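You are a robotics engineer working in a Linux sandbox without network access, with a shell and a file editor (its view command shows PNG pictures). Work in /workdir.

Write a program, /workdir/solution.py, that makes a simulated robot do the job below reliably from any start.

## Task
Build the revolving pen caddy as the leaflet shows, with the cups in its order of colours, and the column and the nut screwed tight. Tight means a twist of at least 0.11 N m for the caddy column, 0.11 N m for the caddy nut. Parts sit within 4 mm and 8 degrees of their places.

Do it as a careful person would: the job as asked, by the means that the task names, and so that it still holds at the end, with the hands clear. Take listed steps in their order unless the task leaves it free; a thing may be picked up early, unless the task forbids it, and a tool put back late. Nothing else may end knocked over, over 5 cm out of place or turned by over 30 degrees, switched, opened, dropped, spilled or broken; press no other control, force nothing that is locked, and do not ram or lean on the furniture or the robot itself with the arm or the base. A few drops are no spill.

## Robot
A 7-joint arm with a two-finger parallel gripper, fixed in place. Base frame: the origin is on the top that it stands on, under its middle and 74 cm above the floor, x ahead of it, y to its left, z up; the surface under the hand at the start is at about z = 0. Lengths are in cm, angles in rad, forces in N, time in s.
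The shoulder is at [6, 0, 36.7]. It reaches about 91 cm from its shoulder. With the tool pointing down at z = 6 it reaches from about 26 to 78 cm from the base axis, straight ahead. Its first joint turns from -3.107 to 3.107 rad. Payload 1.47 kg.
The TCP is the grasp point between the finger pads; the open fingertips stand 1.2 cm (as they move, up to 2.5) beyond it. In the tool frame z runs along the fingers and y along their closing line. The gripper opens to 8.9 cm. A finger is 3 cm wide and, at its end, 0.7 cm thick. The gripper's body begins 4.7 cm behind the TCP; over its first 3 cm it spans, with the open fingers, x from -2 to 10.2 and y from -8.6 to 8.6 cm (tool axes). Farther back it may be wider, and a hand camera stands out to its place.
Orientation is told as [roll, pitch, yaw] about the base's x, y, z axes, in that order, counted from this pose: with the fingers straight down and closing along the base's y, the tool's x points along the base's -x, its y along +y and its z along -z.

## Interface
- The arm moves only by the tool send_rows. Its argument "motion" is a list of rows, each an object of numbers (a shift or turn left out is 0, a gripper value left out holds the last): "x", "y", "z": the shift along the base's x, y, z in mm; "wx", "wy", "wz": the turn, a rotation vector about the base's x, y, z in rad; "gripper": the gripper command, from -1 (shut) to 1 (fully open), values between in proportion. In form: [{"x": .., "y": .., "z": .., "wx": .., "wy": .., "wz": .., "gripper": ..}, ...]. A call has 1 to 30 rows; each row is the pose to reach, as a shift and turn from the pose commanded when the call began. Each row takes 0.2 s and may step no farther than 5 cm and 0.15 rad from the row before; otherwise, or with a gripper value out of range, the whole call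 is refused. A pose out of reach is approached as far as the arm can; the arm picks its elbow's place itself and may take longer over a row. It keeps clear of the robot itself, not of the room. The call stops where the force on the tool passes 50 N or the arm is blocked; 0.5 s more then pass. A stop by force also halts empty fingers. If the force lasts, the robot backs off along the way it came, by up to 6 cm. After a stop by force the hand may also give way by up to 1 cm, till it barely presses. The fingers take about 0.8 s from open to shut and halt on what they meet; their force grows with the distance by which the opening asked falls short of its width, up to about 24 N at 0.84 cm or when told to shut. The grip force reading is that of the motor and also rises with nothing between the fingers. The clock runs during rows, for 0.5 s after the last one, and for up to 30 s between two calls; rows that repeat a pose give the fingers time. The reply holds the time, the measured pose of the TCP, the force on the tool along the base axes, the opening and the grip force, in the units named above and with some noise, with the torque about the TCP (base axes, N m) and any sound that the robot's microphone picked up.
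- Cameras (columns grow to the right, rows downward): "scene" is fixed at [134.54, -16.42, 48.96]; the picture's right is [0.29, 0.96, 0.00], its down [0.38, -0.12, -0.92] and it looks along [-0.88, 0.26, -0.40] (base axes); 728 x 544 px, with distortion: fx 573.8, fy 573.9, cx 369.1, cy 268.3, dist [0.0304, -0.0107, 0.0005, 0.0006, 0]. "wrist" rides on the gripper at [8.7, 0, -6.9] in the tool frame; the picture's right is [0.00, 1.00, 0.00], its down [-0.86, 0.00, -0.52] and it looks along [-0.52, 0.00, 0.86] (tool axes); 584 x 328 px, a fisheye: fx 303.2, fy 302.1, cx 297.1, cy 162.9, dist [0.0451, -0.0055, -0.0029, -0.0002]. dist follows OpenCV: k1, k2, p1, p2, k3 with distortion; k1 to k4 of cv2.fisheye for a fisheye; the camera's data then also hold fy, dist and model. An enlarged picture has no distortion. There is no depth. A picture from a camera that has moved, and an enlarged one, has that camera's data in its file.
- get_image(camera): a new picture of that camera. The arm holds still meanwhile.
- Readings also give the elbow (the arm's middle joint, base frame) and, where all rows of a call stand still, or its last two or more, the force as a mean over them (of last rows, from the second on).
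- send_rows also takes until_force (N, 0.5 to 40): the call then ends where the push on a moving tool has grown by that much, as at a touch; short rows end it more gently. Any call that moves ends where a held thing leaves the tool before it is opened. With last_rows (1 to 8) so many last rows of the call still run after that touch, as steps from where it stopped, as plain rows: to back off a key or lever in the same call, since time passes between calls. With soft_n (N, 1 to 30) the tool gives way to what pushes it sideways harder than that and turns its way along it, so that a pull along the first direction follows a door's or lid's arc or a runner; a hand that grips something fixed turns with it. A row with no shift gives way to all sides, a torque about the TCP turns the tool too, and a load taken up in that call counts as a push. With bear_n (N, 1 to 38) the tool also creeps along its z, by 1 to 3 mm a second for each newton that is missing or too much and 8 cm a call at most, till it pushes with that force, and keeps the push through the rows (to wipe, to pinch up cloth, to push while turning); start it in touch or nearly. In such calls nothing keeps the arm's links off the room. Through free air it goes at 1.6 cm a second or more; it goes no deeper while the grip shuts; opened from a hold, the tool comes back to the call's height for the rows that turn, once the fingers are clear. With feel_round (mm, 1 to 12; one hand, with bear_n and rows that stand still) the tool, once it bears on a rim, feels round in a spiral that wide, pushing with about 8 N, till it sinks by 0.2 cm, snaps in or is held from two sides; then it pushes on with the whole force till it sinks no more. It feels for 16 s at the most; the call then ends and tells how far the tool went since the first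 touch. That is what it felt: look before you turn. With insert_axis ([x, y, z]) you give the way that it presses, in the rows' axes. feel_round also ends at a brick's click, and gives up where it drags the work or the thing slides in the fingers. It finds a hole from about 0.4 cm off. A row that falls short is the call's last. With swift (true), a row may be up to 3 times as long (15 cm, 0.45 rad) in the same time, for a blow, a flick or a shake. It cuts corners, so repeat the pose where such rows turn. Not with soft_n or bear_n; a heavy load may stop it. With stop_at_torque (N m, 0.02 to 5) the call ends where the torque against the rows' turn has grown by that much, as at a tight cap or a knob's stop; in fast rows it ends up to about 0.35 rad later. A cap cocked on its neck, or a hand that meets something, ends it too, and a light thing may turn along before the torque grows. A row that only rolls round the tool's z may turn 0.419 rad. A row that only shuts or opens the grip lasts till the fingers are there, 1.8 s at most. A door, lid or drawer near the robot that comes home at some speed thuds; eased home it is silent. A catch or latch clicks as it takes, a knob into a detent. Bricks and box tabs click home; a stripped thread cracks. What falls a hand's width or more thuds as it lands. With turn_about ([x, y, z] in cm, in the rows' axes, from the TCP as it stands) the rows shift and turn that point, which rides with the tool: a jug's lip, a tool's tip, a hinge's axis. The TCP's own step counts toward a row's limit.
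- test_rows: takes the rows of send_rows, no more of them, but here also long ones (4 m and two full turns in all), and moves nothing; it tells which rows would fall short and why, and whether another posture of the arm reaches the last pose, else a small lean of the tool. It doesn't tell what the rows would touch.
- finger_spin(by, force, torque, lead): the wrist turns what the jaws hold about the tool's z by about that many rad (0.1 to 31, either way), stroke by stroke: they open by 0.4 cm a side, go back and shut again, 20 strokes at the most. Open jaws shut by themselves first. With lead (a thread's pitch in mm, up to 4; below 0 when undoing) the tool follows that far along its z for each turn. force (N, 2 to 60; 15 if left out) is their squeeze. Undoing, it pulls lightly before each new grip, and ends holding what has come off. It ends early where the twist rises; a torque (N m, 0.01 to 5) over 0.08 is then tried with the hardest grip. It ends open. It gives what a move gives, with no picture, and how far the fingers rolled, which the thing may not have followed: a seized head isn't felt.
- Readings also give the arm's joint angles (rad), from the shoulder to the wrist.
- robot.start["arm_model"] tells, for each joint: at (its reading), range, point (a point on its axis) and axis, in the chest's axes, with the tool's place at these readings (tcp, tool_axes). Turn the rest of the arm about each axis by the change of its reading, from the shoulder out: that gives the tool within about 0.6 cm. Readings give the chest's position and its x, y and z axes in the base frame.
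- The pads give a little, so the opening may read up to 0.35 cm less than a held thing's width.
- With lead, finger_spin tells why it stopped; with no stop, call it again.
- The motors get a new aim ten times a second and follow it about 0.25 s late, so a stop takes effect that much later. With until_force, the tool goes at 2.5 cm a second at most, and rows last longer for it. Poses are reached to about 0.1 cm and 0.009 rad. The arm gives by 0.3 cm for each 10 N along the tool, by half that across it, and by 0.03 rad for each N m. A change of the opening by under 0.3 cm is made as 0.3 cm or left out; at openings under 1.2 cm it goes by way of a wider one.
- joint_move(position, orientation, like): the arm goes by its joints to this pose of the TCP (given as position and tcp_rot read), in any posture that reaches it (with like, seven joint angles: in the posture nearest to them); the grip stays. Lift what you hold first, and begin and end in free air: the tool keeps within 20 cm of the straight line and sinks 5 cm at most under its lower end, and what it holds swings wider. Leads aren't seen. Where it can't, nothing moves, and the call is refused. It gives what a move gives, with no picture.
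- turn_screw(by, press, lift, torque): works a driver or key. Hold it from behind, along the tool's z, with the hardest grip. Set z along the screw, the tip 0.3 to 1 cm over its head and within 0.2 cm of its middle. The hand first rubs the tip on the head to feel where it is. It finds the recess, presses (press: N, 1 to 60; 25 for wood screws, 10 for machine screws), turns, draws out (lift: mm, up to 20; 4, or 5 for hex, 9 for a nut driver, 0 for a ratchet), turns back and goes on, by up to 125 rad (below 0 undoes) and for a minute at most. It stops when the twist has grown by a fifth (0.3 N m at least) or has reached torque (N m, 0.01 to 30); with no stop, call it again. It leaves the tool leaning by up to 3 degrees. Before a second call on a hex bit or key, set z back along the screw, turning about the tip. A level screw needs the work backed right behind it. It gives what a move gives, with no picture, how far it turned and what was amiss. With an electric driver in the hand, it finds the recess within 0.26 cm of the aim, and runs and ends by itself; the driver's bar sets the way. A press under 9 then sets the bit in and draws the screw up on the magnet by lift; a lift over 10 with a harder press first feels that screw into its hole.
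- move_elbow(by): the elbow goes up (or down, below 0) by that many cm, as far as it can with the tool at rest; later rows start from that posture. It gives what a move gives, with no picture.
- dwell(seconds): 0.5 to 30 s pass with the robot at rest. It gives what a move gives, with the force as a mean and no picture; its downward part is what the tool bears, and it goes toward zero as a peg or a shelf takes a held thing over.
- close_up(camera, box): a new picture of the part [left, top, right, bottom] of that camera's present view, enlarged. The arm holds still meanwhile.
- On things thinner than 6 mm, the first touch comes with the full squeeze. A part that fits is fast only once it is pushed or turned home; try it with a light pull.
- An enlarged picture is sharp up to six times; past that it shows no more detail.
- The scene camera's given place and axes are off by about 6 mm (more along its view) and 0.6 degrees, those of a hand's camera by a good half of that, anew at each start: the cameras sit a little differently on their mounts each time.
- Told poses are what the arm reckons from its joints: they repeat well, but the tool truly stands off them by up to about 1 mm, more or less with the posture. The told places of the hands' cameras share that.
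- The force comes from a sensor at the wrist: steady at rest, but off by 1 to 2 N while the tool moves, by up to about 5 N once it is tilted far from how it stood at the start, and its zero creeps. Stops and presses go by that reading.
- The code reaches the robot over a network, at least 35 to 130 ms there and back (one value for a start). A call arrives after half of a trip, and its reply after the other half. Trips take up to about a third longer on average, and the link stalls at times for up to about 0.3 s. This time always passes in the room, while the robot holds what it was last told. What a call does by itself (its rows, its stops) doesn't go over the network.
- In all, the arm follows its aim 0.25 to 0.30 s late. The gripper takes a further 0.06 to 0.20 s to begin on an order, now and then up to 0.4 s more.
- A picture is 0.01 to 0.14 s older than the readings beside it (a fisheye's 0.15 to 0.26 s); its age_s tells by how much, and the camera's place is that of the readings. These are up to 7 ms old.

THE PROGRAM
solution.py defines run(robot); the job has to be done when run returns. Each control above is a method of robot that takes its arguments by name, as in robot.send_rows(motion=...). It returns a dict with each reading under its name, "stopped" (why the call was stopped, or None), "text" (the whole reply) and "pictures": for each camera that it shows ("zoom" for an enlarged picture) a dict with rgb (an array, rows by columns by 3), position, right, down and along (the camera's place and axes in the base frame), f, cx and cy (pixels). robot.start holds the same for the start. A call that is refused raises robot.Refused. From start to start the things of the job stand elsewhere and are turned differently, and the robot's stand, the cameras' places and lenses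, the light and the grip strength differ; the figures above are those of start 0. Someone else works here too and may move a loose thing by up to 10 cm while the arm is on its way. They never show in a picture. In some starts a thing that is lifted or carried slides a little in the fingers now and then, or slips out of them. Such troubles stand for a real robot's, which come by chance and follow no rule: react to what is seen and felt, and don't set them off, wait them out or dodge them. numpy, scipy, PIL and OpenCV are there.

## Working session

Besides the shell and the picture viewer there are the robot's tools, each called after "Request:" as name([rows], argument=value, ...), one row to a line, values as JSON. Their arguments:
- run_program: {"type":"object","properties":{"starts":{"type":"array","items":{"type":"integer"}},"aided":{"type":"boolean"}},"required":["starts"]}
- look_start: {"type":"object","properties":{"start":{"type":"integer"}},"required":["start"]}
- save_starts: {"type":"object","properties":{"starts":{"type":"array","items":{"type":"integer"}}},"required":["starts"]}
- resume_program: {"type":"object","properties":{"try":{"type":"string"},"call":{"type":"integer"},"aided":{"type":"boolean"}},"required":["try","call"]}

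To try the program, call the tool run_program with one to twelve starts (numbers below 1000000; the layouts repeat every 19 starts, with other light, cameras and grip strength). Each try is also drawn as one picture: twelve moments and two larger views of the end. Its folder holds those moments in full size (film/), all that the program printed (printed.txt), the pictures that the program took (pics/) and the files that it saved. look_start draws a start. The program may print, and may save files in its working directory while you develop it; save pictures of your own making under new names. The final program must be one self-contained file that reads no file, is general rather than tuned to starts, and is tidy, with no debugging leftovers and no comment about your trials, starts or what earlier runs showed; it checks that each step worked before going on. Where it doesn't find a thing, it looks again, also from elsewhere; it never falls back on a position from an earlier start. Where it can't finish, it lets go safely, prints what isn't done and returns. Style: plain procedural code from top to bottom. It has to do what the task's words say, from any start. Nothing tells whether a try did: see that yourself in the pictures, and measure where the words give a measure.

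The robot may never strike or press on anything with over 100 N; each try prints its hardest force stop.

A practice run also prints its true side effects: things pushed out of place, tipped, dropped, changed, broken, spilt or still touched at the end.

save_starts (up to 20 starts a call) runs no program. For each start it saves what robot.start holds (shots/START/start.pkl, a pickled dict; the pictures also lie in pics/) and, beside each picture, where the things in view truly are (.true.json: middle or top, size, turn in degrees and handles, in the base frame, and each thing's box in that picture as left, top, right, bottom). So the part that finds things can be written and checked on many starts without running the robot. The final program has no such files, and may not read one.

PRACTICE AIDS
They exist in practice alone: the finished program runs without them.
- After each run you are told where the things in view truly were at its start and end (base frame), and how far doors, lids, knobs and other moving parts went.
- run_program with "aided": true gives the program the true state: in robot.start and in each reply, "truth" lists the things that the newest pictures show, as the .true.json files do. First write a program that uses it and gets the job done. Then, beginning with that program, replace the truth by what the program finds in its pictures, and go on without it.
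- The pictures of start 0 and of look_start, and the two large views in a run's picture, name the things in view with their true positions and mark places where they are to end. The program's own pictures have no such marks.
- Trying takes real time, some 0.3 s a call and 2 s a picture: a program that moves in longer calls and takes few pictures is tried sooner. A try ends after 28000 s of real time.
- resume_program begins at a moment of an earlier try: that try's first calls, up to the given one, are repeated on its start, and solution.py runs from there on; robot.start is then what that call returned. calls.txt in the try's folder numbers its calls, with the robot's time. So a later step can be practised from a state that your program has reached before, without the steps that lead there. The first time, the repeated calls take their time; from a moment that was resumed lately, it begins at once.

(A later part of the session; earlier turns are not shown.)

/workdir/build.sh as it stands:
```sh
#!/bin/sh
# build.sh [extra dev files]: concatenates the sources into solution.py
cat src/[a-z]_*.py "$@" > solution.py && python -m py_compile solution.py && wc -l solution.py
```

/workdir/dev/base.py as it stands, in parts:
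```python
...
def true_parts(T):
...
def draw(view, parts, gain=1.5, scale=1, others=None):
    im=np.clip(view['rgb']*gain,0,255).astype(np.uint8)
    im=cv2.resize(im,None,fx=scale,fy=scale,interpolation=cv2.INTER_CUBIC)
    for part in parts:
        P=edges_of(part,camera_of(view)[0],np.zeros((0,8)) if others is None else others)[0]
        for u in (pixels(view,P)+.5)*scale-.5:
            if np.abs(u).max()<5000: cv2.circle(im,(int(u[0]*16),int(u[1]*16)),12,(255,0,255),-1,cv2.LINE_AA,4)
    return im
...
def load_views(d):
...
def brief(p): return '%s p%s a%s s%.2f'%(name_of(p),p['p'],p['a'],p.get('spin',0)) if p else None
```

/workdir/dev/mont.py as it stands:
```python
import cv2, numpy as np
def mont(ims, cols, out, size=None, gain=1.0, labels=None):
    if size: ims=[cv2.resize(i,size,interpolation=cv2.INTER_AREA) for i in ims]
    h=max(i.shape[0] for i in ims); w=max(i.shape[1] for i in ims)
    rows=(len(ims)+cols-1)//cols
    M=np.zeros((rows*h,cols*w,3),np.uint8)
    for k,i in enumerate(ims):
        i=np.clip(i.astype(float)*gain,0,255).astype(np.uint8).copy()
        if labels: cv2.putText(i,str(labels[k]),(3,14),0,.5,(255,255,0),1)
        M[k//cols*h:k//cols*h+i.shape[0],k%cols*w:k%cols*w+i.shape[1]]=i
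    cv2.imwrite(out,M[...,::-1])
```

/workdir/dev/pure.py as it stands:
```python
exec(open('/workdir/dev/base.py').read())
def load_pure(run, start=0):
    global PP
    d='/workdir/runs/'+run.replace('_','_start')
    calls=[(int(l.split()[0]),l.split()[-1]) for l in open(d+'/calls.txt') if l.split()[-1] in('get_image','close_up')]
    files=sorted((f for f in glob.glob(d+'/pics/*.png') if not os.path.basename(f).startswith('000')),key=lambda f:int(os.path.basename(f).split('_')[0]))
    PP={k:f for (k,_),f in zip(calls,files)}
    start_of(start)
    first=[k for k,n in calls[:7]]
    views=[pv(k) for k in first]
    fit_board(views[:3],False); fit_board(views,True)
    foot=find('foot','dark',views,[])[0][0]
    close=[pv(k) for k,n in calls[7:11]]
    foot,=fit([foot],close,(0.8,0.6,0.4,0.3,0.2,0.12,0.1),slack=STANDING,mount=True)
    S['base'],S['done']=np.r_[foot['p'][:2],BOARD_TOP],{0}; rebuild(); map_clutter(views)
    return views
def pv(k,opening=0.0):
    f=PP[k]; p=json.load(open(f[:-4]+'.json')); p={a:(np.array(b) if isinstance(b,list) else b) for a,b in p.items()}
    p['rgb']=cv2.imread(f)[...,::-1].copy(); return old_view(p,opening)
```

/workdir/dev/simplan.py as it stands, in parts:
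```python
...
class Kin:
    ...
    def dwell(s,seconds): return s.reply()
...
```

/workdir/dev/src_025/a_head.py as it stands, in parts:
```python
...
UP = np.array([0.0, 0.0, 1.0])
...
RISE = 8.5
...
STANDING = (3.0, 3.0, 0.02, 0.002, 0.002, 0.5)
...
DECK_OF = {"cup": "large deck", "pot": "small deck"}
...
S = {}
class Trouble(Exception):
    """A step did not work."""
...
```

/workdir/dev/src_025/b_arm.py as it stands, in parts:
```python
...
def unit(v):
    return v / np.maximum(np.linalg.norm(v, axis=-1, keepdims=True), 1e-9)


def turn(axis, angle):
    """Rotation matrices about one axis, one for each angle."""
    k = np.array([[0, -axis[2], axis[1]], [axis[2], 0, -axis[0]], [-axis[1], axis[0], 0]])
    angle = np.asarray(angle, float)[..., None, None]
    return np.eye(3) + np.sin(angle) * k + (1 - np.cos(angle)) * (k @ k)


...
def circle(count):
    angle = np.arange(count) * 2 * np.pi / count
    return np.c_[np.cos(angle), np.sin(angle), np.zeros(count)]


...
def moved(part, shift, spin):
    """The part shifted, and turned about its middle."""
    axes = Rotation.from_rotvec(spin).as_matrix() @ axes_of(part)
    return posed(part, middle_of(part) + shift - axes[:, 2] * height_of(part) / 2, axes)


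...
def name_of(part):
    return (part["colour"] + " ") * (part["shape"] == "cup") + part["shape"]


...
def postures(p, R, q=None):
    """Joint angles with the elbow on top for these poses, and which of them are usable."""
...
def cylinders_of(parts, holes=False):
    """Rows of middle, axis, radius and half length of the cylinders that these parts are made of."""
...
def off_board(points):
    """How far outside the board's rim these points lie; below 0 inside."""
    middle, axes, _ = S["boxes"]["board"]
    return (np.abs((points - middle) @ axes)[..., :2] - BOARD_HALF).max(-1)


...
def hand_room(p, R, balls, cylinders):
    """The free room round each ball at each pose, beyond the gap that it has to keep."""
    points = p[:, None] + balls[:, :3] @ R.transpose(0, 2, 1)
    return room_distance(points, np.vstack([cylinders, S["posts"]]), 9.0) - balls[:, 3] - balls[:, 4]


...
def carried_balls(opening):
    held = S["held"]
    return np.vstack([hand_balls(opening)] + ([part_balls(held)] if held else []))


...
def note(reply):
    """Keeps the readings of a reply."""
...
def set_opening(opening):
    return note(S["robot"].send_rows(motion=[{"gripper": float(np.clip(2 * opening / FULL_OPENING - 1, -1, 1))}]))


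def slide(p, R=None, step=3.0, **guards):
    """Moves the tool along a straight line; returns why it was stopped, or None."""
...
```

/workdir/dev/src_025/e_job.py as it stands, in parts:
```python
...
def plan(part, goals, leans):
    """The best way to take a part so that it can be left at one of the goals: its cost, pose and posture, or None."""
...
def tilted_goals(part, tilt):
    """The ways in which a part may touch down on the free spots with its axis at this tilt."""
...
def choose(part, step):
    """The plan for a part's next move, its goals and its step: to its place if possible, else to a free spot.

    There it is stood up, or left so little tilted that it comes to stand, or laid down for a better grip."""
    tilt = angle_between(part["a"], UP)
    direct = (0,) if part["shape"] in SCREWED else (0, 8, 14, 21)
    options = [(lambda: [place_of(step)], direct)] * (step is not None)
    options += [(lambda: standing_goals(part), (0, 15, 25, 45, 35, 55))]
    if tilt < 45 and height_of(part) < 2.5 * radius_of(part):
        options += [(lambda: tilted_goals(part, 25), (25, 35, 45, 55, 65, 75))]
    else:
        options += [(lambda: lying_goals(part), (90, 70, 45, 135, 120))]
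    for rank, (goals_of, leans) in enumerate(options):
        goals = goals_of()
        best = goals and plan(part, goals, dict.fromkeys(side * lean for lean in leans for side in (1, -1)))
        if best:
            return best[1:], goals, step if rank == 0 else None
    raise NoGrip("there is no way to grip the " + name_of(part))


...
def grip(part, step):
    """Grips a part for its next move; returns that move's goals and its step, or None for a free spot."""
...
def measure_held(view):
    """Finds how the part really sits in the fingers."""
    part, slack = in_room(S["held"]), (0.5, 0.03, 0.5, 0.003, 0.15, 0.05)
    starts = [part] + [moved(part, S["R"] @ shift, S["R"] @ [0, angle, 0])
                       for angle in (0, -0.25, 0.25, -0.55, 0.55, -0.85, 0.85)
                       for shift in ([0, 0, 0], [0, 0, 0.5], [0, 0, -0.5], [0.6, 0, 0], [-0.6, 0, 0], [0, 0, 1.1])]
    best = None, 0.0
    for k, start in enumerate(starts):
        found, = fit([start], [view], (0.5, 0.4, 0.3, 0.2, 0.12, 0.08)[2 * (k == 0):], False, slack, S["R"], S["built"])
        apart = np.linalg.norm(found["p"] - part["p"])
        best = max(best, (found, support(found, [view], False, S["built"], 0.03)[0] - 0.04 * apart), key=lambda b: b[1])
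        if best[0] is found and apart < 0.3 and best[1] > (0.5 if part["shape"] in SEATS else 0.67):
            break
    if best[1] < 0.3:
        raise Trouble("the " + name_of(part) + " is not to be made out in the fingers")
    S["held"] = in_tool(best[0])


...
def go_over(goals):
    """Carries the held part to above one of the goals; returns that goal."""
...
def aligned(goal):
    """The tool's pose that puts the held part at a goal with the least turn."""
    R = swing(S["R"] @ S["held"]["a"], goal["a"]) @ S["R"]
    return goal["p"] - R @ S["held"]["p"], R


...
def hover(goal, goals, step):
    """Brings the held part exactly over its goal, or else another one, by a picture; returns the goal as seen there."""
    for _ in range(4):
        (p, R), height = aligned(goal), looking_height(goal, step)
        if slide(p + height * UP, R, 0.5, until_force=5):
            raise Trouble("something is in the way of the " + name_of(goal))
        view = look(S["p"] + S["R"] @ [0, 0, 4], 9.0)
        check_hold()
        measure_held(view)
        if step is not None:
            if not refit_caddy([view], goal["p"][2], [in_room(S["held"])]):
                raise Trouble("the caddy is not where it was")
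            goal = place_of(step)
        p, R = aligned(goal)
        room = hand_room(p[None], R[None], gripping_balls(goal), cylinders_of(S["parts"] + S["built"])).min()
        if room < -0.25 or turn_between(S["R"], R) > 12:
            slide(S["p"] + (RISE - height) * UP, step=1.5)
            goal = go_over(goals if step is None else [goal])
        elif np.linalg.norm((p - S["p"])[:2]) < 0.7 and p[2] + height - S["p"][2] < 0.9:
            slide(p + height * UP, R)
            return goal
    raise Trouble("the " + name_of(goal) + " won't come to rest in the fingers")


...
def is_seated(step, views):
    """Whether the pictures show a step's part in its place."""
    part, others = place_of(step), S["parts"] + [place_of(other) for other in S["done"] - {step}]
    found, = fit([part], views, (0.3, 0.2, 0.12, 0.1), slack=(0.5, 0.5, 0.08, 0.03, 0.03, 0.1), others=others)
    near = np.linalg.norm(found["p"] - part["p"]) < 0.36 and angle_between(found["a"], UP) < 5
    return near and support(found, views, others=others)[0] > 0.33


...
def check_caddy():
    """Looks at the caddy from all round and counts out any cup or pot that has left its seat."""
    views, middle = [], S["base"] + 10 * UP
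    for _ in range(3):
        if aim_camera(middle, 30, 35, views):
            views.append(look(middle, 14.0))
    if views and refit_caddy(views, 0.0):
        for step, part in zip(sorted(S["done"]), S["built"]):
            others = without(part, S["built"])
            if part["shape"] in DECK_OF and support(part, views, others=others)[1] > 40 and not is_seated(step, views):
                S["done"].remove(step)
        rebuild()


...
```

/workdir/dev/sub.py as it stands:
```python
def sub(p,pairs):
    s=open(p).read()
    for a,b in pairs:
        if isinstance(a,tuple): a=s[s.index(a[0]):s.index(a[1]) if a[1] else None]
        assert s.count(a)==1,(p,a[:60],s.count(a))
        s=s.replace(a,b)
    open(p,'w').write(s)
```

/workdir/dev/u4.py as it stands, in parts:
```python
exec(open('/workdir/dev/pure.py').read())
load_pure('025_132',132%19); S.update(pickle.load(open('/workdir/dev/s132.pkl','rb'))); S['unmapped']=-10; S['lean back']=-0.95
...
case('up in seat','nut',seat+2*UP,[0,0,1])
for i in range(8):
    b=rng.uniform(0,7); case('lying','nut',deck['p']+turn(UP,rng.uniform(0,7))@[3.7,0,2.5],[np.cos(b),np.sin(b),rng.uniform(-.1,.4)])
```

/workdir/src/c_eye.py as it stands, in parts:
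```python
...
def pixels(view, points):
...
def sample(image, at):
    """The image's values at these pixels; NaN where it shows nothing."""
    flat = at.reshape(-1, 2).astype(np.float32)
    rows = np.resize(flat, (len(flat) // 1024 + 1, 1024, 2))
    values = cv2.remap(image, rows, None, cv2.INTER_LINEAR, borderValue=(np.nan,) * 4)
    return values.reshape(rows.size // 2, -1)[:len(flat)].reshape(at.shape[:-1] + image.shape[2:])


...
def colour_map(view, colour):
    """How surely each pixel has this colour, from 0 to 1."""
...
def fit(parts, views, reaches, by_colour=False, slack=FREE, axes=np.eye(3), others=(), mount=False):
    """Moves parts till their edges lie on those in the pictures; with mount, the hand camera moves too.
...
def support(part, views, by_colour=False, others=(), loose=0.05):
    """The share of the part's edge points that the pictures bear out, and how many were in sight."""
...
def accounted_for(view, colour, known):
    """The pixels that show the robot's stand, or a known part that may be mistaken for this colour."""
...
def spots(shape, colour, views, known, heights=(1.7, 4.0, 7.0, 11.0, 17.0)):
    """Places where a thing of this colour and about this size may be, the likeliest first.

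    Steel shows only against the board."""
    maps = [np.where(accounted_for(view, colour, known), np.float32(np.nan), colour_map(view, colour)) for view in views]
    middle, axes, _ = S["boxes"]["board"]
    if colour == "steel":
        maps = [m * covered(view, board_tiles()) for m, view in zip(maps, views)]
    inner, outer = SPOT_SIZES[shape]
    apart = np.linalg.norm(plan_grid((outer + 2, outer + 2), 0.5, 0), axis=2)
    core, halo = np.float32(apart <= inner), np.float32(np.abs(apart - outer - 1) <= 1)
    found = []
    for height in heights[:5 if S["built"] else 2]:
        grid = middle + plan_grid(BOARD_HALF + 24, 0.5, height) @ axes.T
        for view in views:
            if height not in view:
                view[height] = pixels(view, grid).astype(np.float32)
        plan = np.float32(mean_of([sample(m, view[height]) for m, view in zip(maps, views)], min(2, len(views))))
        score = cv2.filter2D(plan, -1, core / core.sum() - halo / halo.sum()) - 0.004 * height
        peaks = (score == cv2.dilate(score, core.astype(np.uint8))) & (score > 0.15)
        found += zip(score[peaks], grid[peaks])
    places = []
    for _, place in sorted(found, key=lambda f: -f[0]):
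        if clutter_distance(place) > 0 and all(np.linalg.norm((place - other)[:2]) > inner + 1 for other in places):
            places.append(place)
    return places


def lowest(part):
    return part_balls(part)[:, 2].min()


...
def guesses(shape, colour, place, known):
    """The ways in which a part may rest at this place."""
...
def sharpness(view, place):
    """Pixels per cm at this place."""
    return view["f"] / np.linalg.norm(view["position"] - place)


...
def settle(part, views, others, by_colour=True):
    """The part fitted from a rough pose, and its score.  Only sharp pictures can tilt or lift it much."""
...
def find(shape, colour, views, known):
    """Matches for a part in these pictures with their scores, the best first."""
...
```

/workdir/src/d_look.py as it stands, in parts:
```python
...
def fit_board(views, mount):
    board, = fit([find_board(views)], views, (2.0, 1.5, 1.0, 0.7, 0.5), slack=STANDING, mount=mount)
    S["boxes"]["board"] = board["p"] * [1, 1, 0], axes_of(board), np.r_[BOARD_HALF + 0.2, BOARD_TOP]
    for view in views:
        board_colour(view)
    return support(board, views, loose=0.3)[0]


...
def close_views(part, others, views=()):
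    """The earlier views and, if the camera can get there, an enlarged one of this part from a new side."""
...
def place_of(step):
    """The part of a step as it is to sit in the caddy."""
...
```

```bash
cd /workdir; cat > /tmp/e3.py <<'EOF'
import sys; sys.path.insert(0,'/workdir/dev')
from sub import sub
sub('/workdir/src/e_job.py',[
('''    There it is stood up, or left so little tilted that it comes to stand, or laid down for a better grip."""
''','''    There it is stood up, or left so little tilted that it comes to stand, or laid down for a better grip.
    One that rests up on the caddy may also be taken down as it is."""
'''),
('''    for rank, (goals_of, leans) in enumerate(options):
''','''    if lowest(part) > 3:
        options += [(lambda: tilted_goals(part, tilt), (tilt, abs(tilt - 15)))]
    for rank, (goals_of, leans) in enumerate(options):
'''),
('''returns the goal as seen there."""
''','''returns the goal as seen there.

    The hand backs off from a touch on the way, for the part may have slid down in the fingers."""
'''),
('''            raise Trouble("something is in the way of the " + name_of(goal))
''','''            slide(S["p"] + 1.3 * UP)
'''),
('''and p[2] + height - S["p"][2] < 0.9:''','''and abs(p[2] + height - S["p"][2]) < 0.9:'''),
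('''" won't come to rest in the fingers")''','''" can't be brought over its place")'''),
('''[-0.6, 0, 0], [0, 0, 1.1])]''','''[-0.6, 0, 0], [0, 0, 1.1], [0, 0, 1.7])]'''),
('''            if part["shape"] in DECK_OF and support(part, views, others=others)[1] > 40 and not is_seated(step, views):
                S["done"].remove(step)
''','''            if part["shape"] not in DECK_OF or support(part, views, others=others)[1] < 40 or is_seated(step, views):
                continue
            if not is_seated(step, close_views(part, others, close_views(part, others))):
                S["done"].remove(step)
'''),
])
EOF
python /tmp/e3.py; grep -n '.\{121,\}' src/*.py | cut -c1-60; cat >> dev/u4.py <<'EOF'
EOF
sed -i 's/^for i in range(8):/case("down on board","nut",np.array([36,-8,2.]),[0,0,-1])\nfor i in range(0):/' dev/u4.py; python dev/u4.py 0
```

```text
src/c_eye.py:338:    maps = [np.where(accounted_for(view, co
src/e_job.py:366:                       for shift in ([0, 0,
real [22.7  11.6  18.45] [-0.4   0.27 -0.88] tool tilt 31 goal tilt 90 step None 6s
down in seat [29.83  8.83 17.83] [ 0.  0. -1.] tool tilt 0 goal tilt 180 step None 17s
down in seat [25.06  6.65 17.83] [ 0.  0. -1.] tool tilt 15 goal tilt 180 step None 15s
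down in seat [22.87 11.42 17.83] [ 0.  0. -1.] tool tilt 15 goal tilt 180 step None 14s
down in seat [27.64 13.6  17.83] [ 0.  0. -1.] tool tilt 0 goal tilt 180 step None 18s
up in seat [29.83  8.83 17.83] [0. 0. 1.] tool tilt 0 goal tilt 0 step 11 0s
down on board [36.   -8.    2.75] [ 0.  0. -1.] tool tilt 60 goal tilt 90 step None 7s
```

```bash
cd /workdir; cat > /tmp/e4.py <<'EOF'
import sys; sys.path.insert(0,'/workdir/dev')
from sub import sub
sub('/workdir/src/c_eye.py',[
('''    maps = [np.where(accounted_for(view, colour, known), np.float32(np.nan), colour_map(view, colour)) for view in views]
''','''    blank = np.float32(np.nan)
    maps = [np.where(accounted_for(view, colour, known), blank, colour_map(view, colour)) for view in views]
'''),
])
sub('/workdir/src/e_job.py',[
('''    starts = [part] + [moved(part, S["R"] @ shift, S["R"] @ [0, angle, 0])
                       for angle in (0, -0.25, 0.25, -0.55, 0.55, -0.85, 0.85)
                       for shift in ([0, 0, 0], [0, 0, 0.5], [0, 0, -0.5], [0.6, 0, 0], [-0.6, 0, 0], [0, 0, 1.1], [0, 0, 1.7])]
''','''    starts = [part] + [moved(part, S["R"] @ [x, 0, z], S["R"] @ [0, angle, 0])
                       for angle in (0, -0.25, 0.25, -0.55, 0.55, -0.85, 0.85)
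                       for x, z in ((0, 0), (0, 0.5), (0, -0.5), (0.6, 0), (-0.6, 0), (0, 1.1), (0, 1.7))]
'''),
])
EOF
python /tmp/e4.py; grep -n '.\{121,\}' src/*.py | cut -c1-60
cat > dev/drops3.py <<'EOF'


# ---- development only: leaves some parts beside their place on the caddy, to practise the recovery
_set0, _choose0, _M = set_down, choose, {}
def _mishaps():
    if not _M:
        rng = _M['rng'] = np.random.default_rng(int(abs(S['mount'].sum()) * 1e6))
        _M['left'] = [rng.choice(['nut', 'nut down']), rng.choice(['pot', 'collar', 'blue cup', 'red cup', 'orange cup'], p=[.4, .15, .15, .15, .15])]
        print(_M['left'][0], _M['left'][1])
    return _M['left']
def choose(part, step):
    if step == 11 and 'nut down' in _mishaps() and abs(part['a'][2]) < 0.5:
        goals = [dict(part, p=place_of(k)['p'] + (3.7 + 1.3) * UP, a=-UP) for k in range(12, 16)]
        best = plan(part, goals, (135, -135, 120, -120))
        if best:
            _M['down'] = True
            return best[1:], goals, None
    _M.pop('down', None)
    return _choose0(part, step)
def _release(what):
    set_opening(S['opening'] + 0.8)
    note(S['robot'].dwell(seconds=1))
    slide(S['p'] + RISE * UP, step=1.0)
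    raise Trouble('dev drop ' + what)
def set_down(goals, step):
    name = name_of(S['held'])
    left = _mishaps()
    if _M.pop('down', None):
        left.remove('nut down')
        goal = go_over(goals)
        slide(*aligned(goal), 0.5, until_force=5)
        _release('nut down')
    if step is not None and (name in left or (name == 'nut' and 'nut down' in left)):
        left.remove(name if name in left else 'nut down')
        rng, goal = _M['rng'], go_over(goals)
        around = cylinders_of(S['parts'] + S['built'])
        for _ in range(300):
            side = turn(UP, rng.uniform(0, 7))[0]
            at = goal['p'] + side * (3.7 if name == 'nut' else 5.0 if name == 'collar' else rng.uniform(0.7, 1.3))
            at[2] += {'nut': -0.3, 'collar': -1.0}.get(name, 1.2)
            if name not in ('nut', 'collar') and np.linalg.norm((at - S['base'])[:2]) > np.linalg.norm((goal['p'] - S['base'])[:2]): continue
            p, R = aligned(dict(goal, p=at, a=unit(UP + rng.normal(0, 0.35 if name == 'nut' else 0.05, 3) * [1, 1, 0])))
            if all(hand_room((p + h * UP)[None], R[None], carried_balls(S['opening'] + 0.8), around).min() > 0 for h in (0, 1, 3, 6)) and postures(p, R)[1][0]:
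                slide(p + RISE * UP, R)
                slide(p, R, 0.5, until_force=5)
                _release(name)
    return _set0(goals, step)
EOF
./build.sh dev/drops3.py dev/tail.py; python -c "import solution"; cat dev/t16.py | head -30
```

```text
2086 solution.py
exec(open('dev/base.py').read())
KIT=[('cup',c) for c in CUP_ORDER]+[('ring','blue')]+[('pot','teal')]*4+[('large deck','white'),('small deck','white'),('collar','brass'),('nut','dark')]
for s in map(int,sys.argv[1:]):
    V,G,T=load_views(f'009_start{s}'); fit_board(V,True); P=true_parts(T); t=time.time()
    m0=S['mount'].copy()
    foot,sc=find('foot','dark',V,[])[0]; Z=G['caddy foot'][1]
    foot,=fit([foot],Z,(.8,.6,.4,.3,.2,.12,.1),slack=STANDING,mount=True); m1=S['mount'].copy()
    S['parts']=[foot]; print(s,'foot',round(sc,2),foot['p']-[p for p in P if p['shape']=='foot'][0]['p'])
    for sh,col in KIT:
        part,score=(find(sh,col,V,S['parts'])+[(None,0)])[0]
        if part is None: print(sh,col,'NONE',end=';'); continue
        S['parts'].append(part)
        q=min([p for p in P if (p['shape'],p['colour'])==(sh,col)],key=lambda p:np.linalg.norm(p['c']-middle_of(part)))
        e=np.linalg.norm(middle_of(part)-q['c']); ti=angle_between(part['a'],UP)
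        bad=e>.6 or abs(ti-q['tilt'])>12
        print(' %s %.2f'%(sh[:3]+col[0],score)+(' e%.1f t%.0f/%.0f <<<'%(e,ti,q['tilt']) if bad else ''),end=';')
    print('\n   close:',end='')
    for k,(t,vs) in G.items():
        if t.get('tilt',0)<3: continue
        q=true_parts([t])[0]; part,score=best_fit(q['shape'],q['colour'],q['c']+[.6,-.5,-.3],vs[:2],[p for p in S['parts'] if np.linalg.norm(middle_of(p)-q['c'])>2.5])
        if part is None: print(k,'NONE'); continue
        e=np.linalg.norm(middle_of(part)-q['c']); ti=angle_between(part['a'],UP)
        print(' %s %.2f e%.2f t%.0f/%.0f%s'%(q['shape'],score,e,ti,q['tilt'],' <<<' if e>.3 or abs(ti-q['tilt'])>4 else ''),end=';')
    print()
```

```bash
cd /workdir; (timeout 550 python dev/t16.py 0 1 2 3 5 6 > /tmp/r1.txt 2>&1 &  timeout 550 python dev/t16.py 9 11 13 14 17 18 > /tmp/r2.txt 2>&1; wait); cat /tmp/r1.txt /tmp/r2.txt | cut -c1-330
```

```text
0 foot 0.69 [-0.01 -0.12 -0.  ]
 cupb 0.69; cupg 0.66; cupy 0.63; cupr 0.60; cupo 0.67; rinb 0.79; pott 0.71; pott 0.69; pott 0.69; pott 0.69; larw 0.61; smaw 0.65; colb 0.76; nutd 0.63;
   close: pot 0.82 e0.14 t21/21; nut 0.73 e0.14 t90/90;
1 foot 0.66 [0.06 0.13 0.08]
 cupb 0.66; cupg 0.57; cupy 0.57; cupr 0.56; cupo 0.56; rinb 0.74; pott 0.64; pott 0.61; pott 0.65; pott 0.53; larw 0.57; smaw 0.60; colb 0.69; nutd 0.62;
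   close: cup 0.66 e0.05 t90/90; nut 0.60 e0.14 t89/90;
2 foot 0.69 [-0.   -0.06  0.02]
 cupb 0.71; cupg 0.36 e2.6 t95/0 <<<; cupy 0.67; cupr 0.56; cupo 0.66; rinb 0.69; pott 0.69; pott 0.64; pott 0.63; pott 0.69; larw 0.60; smaw 0.60; colb 0.70; nutd 0.66;
   close: collar 0.88 e0.16 t24/24; pot 0.85 e0.12 t22/23; nut 0.68 e0.08 t90/90;
3 foot 0.6 [-0.05  0.11  0.06]
 cupb 0.68; cupg 0.64; cupy 0.62; cupr 0.56; cupo 0.58; rinb 0.77; pott 0.62; pott 0.62; pott 0.64; pott 0.59; larw 0.58; smaw 0.57; colb 0.82; nutd 0.62;
   close: cup 0.69 e0.10 t90/90; nut 0.63 e0.12 t90/90;
5 foot 0.63 [-0.    0.12  0.08]
 cupb 0.65; cupg 0.70; cupy 0.67; cupr 0.60; cupo 0.64; rinb 0.78; pott 0.65; pott 0.65; pott 0.67; pott 0.66; larw 0.63; smaw 0.64; colb 0.80; nutd 0.58;
   close: ring 0.85 e0.12 t18/18; pot 0.86 e0.15 t20/20; nut 0.70 e0.18 t90/90;
6 foot 0.66 [ 0.06 -0.13  0.03]
 cupb 0.61; cupg 0.58; cupy 0.65; cupr 0.56; cupo 0.61; rinb 0.73; pott 0.68; pott 0.67; pott 0.66; pott 0.65; larw 0.60; smaw 0.60; colb 0.67; nutd 0.63;
   close: nut 0.68 e0.10 t90/90;
9 foot 0.71 [-0.04 -0.05  0.07]
 cupb 0.59; cupg 0.57; cupy 0.72; cupr 0.55; cupo 0.56; rinb 0.78; pott 0.68; pott 0.75; pott 0.65; pott 0.67; larw 0.67; smaw 0.65; colb 0.76; nutd 0.59;
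   close: collar 0.87 e0.15 t22/22; pot 0.78 e0.12 t90/90; pot 0.77 e0.17 t90/90; nut 0.61 e0.12 t90/90;
11 foot 0.6 [ 0.01 -0.14  0.08]
 cupb 0.61; cupg 0.53; cupy 0.59; cupr 0.61; cupo 0.54; rinb 0.77; pott 0.68; pott 0.62; pott 0.65; pott 0.56; larw 0.59; smaw 0.58; colb 0.81; nutd 0.55;
   close: pot 0.82 e0.16 t29/30; pot 0.76 e0.15 t91/90; nut 0.66 e0.22 t90/90;
13 foot 0.67 [ 0.1  -0.03  0.08]
 cupb 0.64; cupg 0.61; cupy 0.63; cupr 0.67; cupo 0.57; rinb 0.79; pott 0.69; pott 0.64; pott 0.67; pott 0.67; larw 0.62; smaw 0.64; colb 0.82; nutd 0.64;
   close: cup 0.70 e0.04 t90/90; pot 0.81 e0.09 t19/19; pot 0.73 e0.07 t90/90; nut 0.64 e0.16 t89/90;
14 foot 0.69 [ 0.01 -0.09  0.07]
 cupb 0.63; cupg 0.56; cupy 0.62; cupr 0.53; cupo 0.62; rinb 0.83; pott 0.69; pott 0.65; pott 0.65; pott 0.65; larw 0.65; smaw 0.63; colb 0.86; nutd 0.58;
   close: pot 0.82 e0.08 t19/19; nut 0.68 e0.14 t90/90;
17 foot 0.66 [-0.    0.04  0.01]
 cupb 0.62; cupg 0.61; cupy 0.66; cupr 0.62; cupo 0.64; rinb 0.74; pott 0.67; pott 0.59; pott 0.57; pott 0.52; larw 0.56; smaw 0.58; colb 0.76; nutd 0.66;
   close: ring 0.87 e0.08 t18/18; nut 0.68 e0.07 t90/90;
18 foot 0.67 [-0.07 -0.02  0.05]
 cupb 0.68; cupg 0.55; cupy 0.52; cupr 0.57; cupo 0.63; rinb 0.68; pott 0.61; pott 0.61; pott 0.65; pott 0.57; larw 0.59; smaw 0.57; colb 0.64; nutd 0.62;
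   close: collar 0.87 e0.15 t31/31; cup 0.81 e0.13 t90/90; nut 0.71 e0.09 t99/99;
```

```bash
cd /workdir; sed "s#/workdir/src/#/workdir/dev/src_025/#" dev/base.py > /tmp/base_old.py; sed "s#dev/base.py#/tmp/base_old.py#" dev/t16.py > /tmp/t16_old.py; python /tmp/t16_old.py 2 | cut -c1-250
cat > /tmp/t.py <<'EOF'
exec(open('dev/base.py').read())
V,G,T=load_views('009_start2'); fit_board(V,True); P=true_parts(T)
foot,sc=find('foot','dark',V,[])[0]; foot,=fit([foot],G['caddy foot'][1],(.8,.6,.4,.3,.2,.12,.1),slack=STANDING,mount=True)
known=[foot,find('cup','blue',V,[foot])[0][0]]
q=[p for p in P if p['colour']=='green'][0]; print(q['c'],off_board(q['c']),spots('cup','green',V,known)[:3])
pl=spots('cup','green',V,known)[0]
W=[v for v in V if not np.isnan(sample(v["log"], pixels(v, pl + 1.5 * circle(4)))).all()]; W=sorted(W,key=lambda v:-sharpness(v,pl))[:4]
for g in guesses('cup','green',pl,known):
    p,s=settle(g,W,known); print(brief(g),'->',brief(p),'%.2f'%s,support(p,W))
cv2.imwrite('dev/a.png',np.vstack([draw(v,[q],1.3,2) for v in W[:2]])[...,::-1])
EOF
python /tmp/t.py
```

```text
2 foot 0.69 [-0.   -0.06  0.02]
 cupb 0.71; cupg 0.36 e2.6 t95/0 <<<; cupy 0.67; cupr 0.56; cupo 0.66; rinb 0.69; pott 0.69; pott 0.64; pott 0.63; pott 0.69; larw 0.60; smaw 0.60; colb 0.70; nutd 0.66;
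   close: collar 0.88 e0.16 t24/24; pot 0.85 e0.12 t22/23; nut 0.68 e0.08 t90/90;
[27.8 39.3  4.9] -4.444813750231933 [array([27.25, 42.15,  4.04]), array([27.25, 46.15,  1.74])]
green cup p[27.25 42.15  0.9 ] a[0. 0. 1.] s0.00 -> green cup p[26.76 42.94  0.85] a[0.   0.01 1.  ] s-0.03 0.22 (np.float64(0.2735586766331785), 203)
green cup p[23.26 42.15  3.3 ] a[1. 0. 0.] s0.00 -> green cup p[21.15 42.99  3.44] a[1.   0.09 0.  ] s0.09 0.20 (np.float64(0.23036281862341856), 214)
green cup p[24.43 39.32  3.3 ] a[0.71 0.71 0.  ] s0.00 -> green cup p[31.02 45.55  3.31] a[-0.86 -0.51 -0.02] s-0.26 0.17 (np.float64(0.24844606492902715), 162)
green cup p[27.25 38.15  3.29] a[0. 1. 0.] s0.00 -> green cup p[26.4  45.08  3.65] a[ 0.15 -0.99 -0.09] s0.15 0.36 (np.float64(0.4027497827677921), 188)
green cup p[30.08 39.32  3.27] a[-0.71  0.71  0.  ] s0.00 -> green cup p[30.04 38.02  3.35] a[-0.51  0.86  0.01] s-0.26 0.29 (np.float64(0.38788277702921514), 182)
green cup p[27.25 40.51  1.88] a[0.   0.41 0.91] s0.00 -> green cup p[27.19 38.99  1.75] a[0.   0.38 0.93] s-0.01 0.32 (np.float64(0.39350339984451715), 194)
```

```bash
cd /workdir; ./build.sh dev/drops3.py dev/tail.py
```

```text
2086 solution.py
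```

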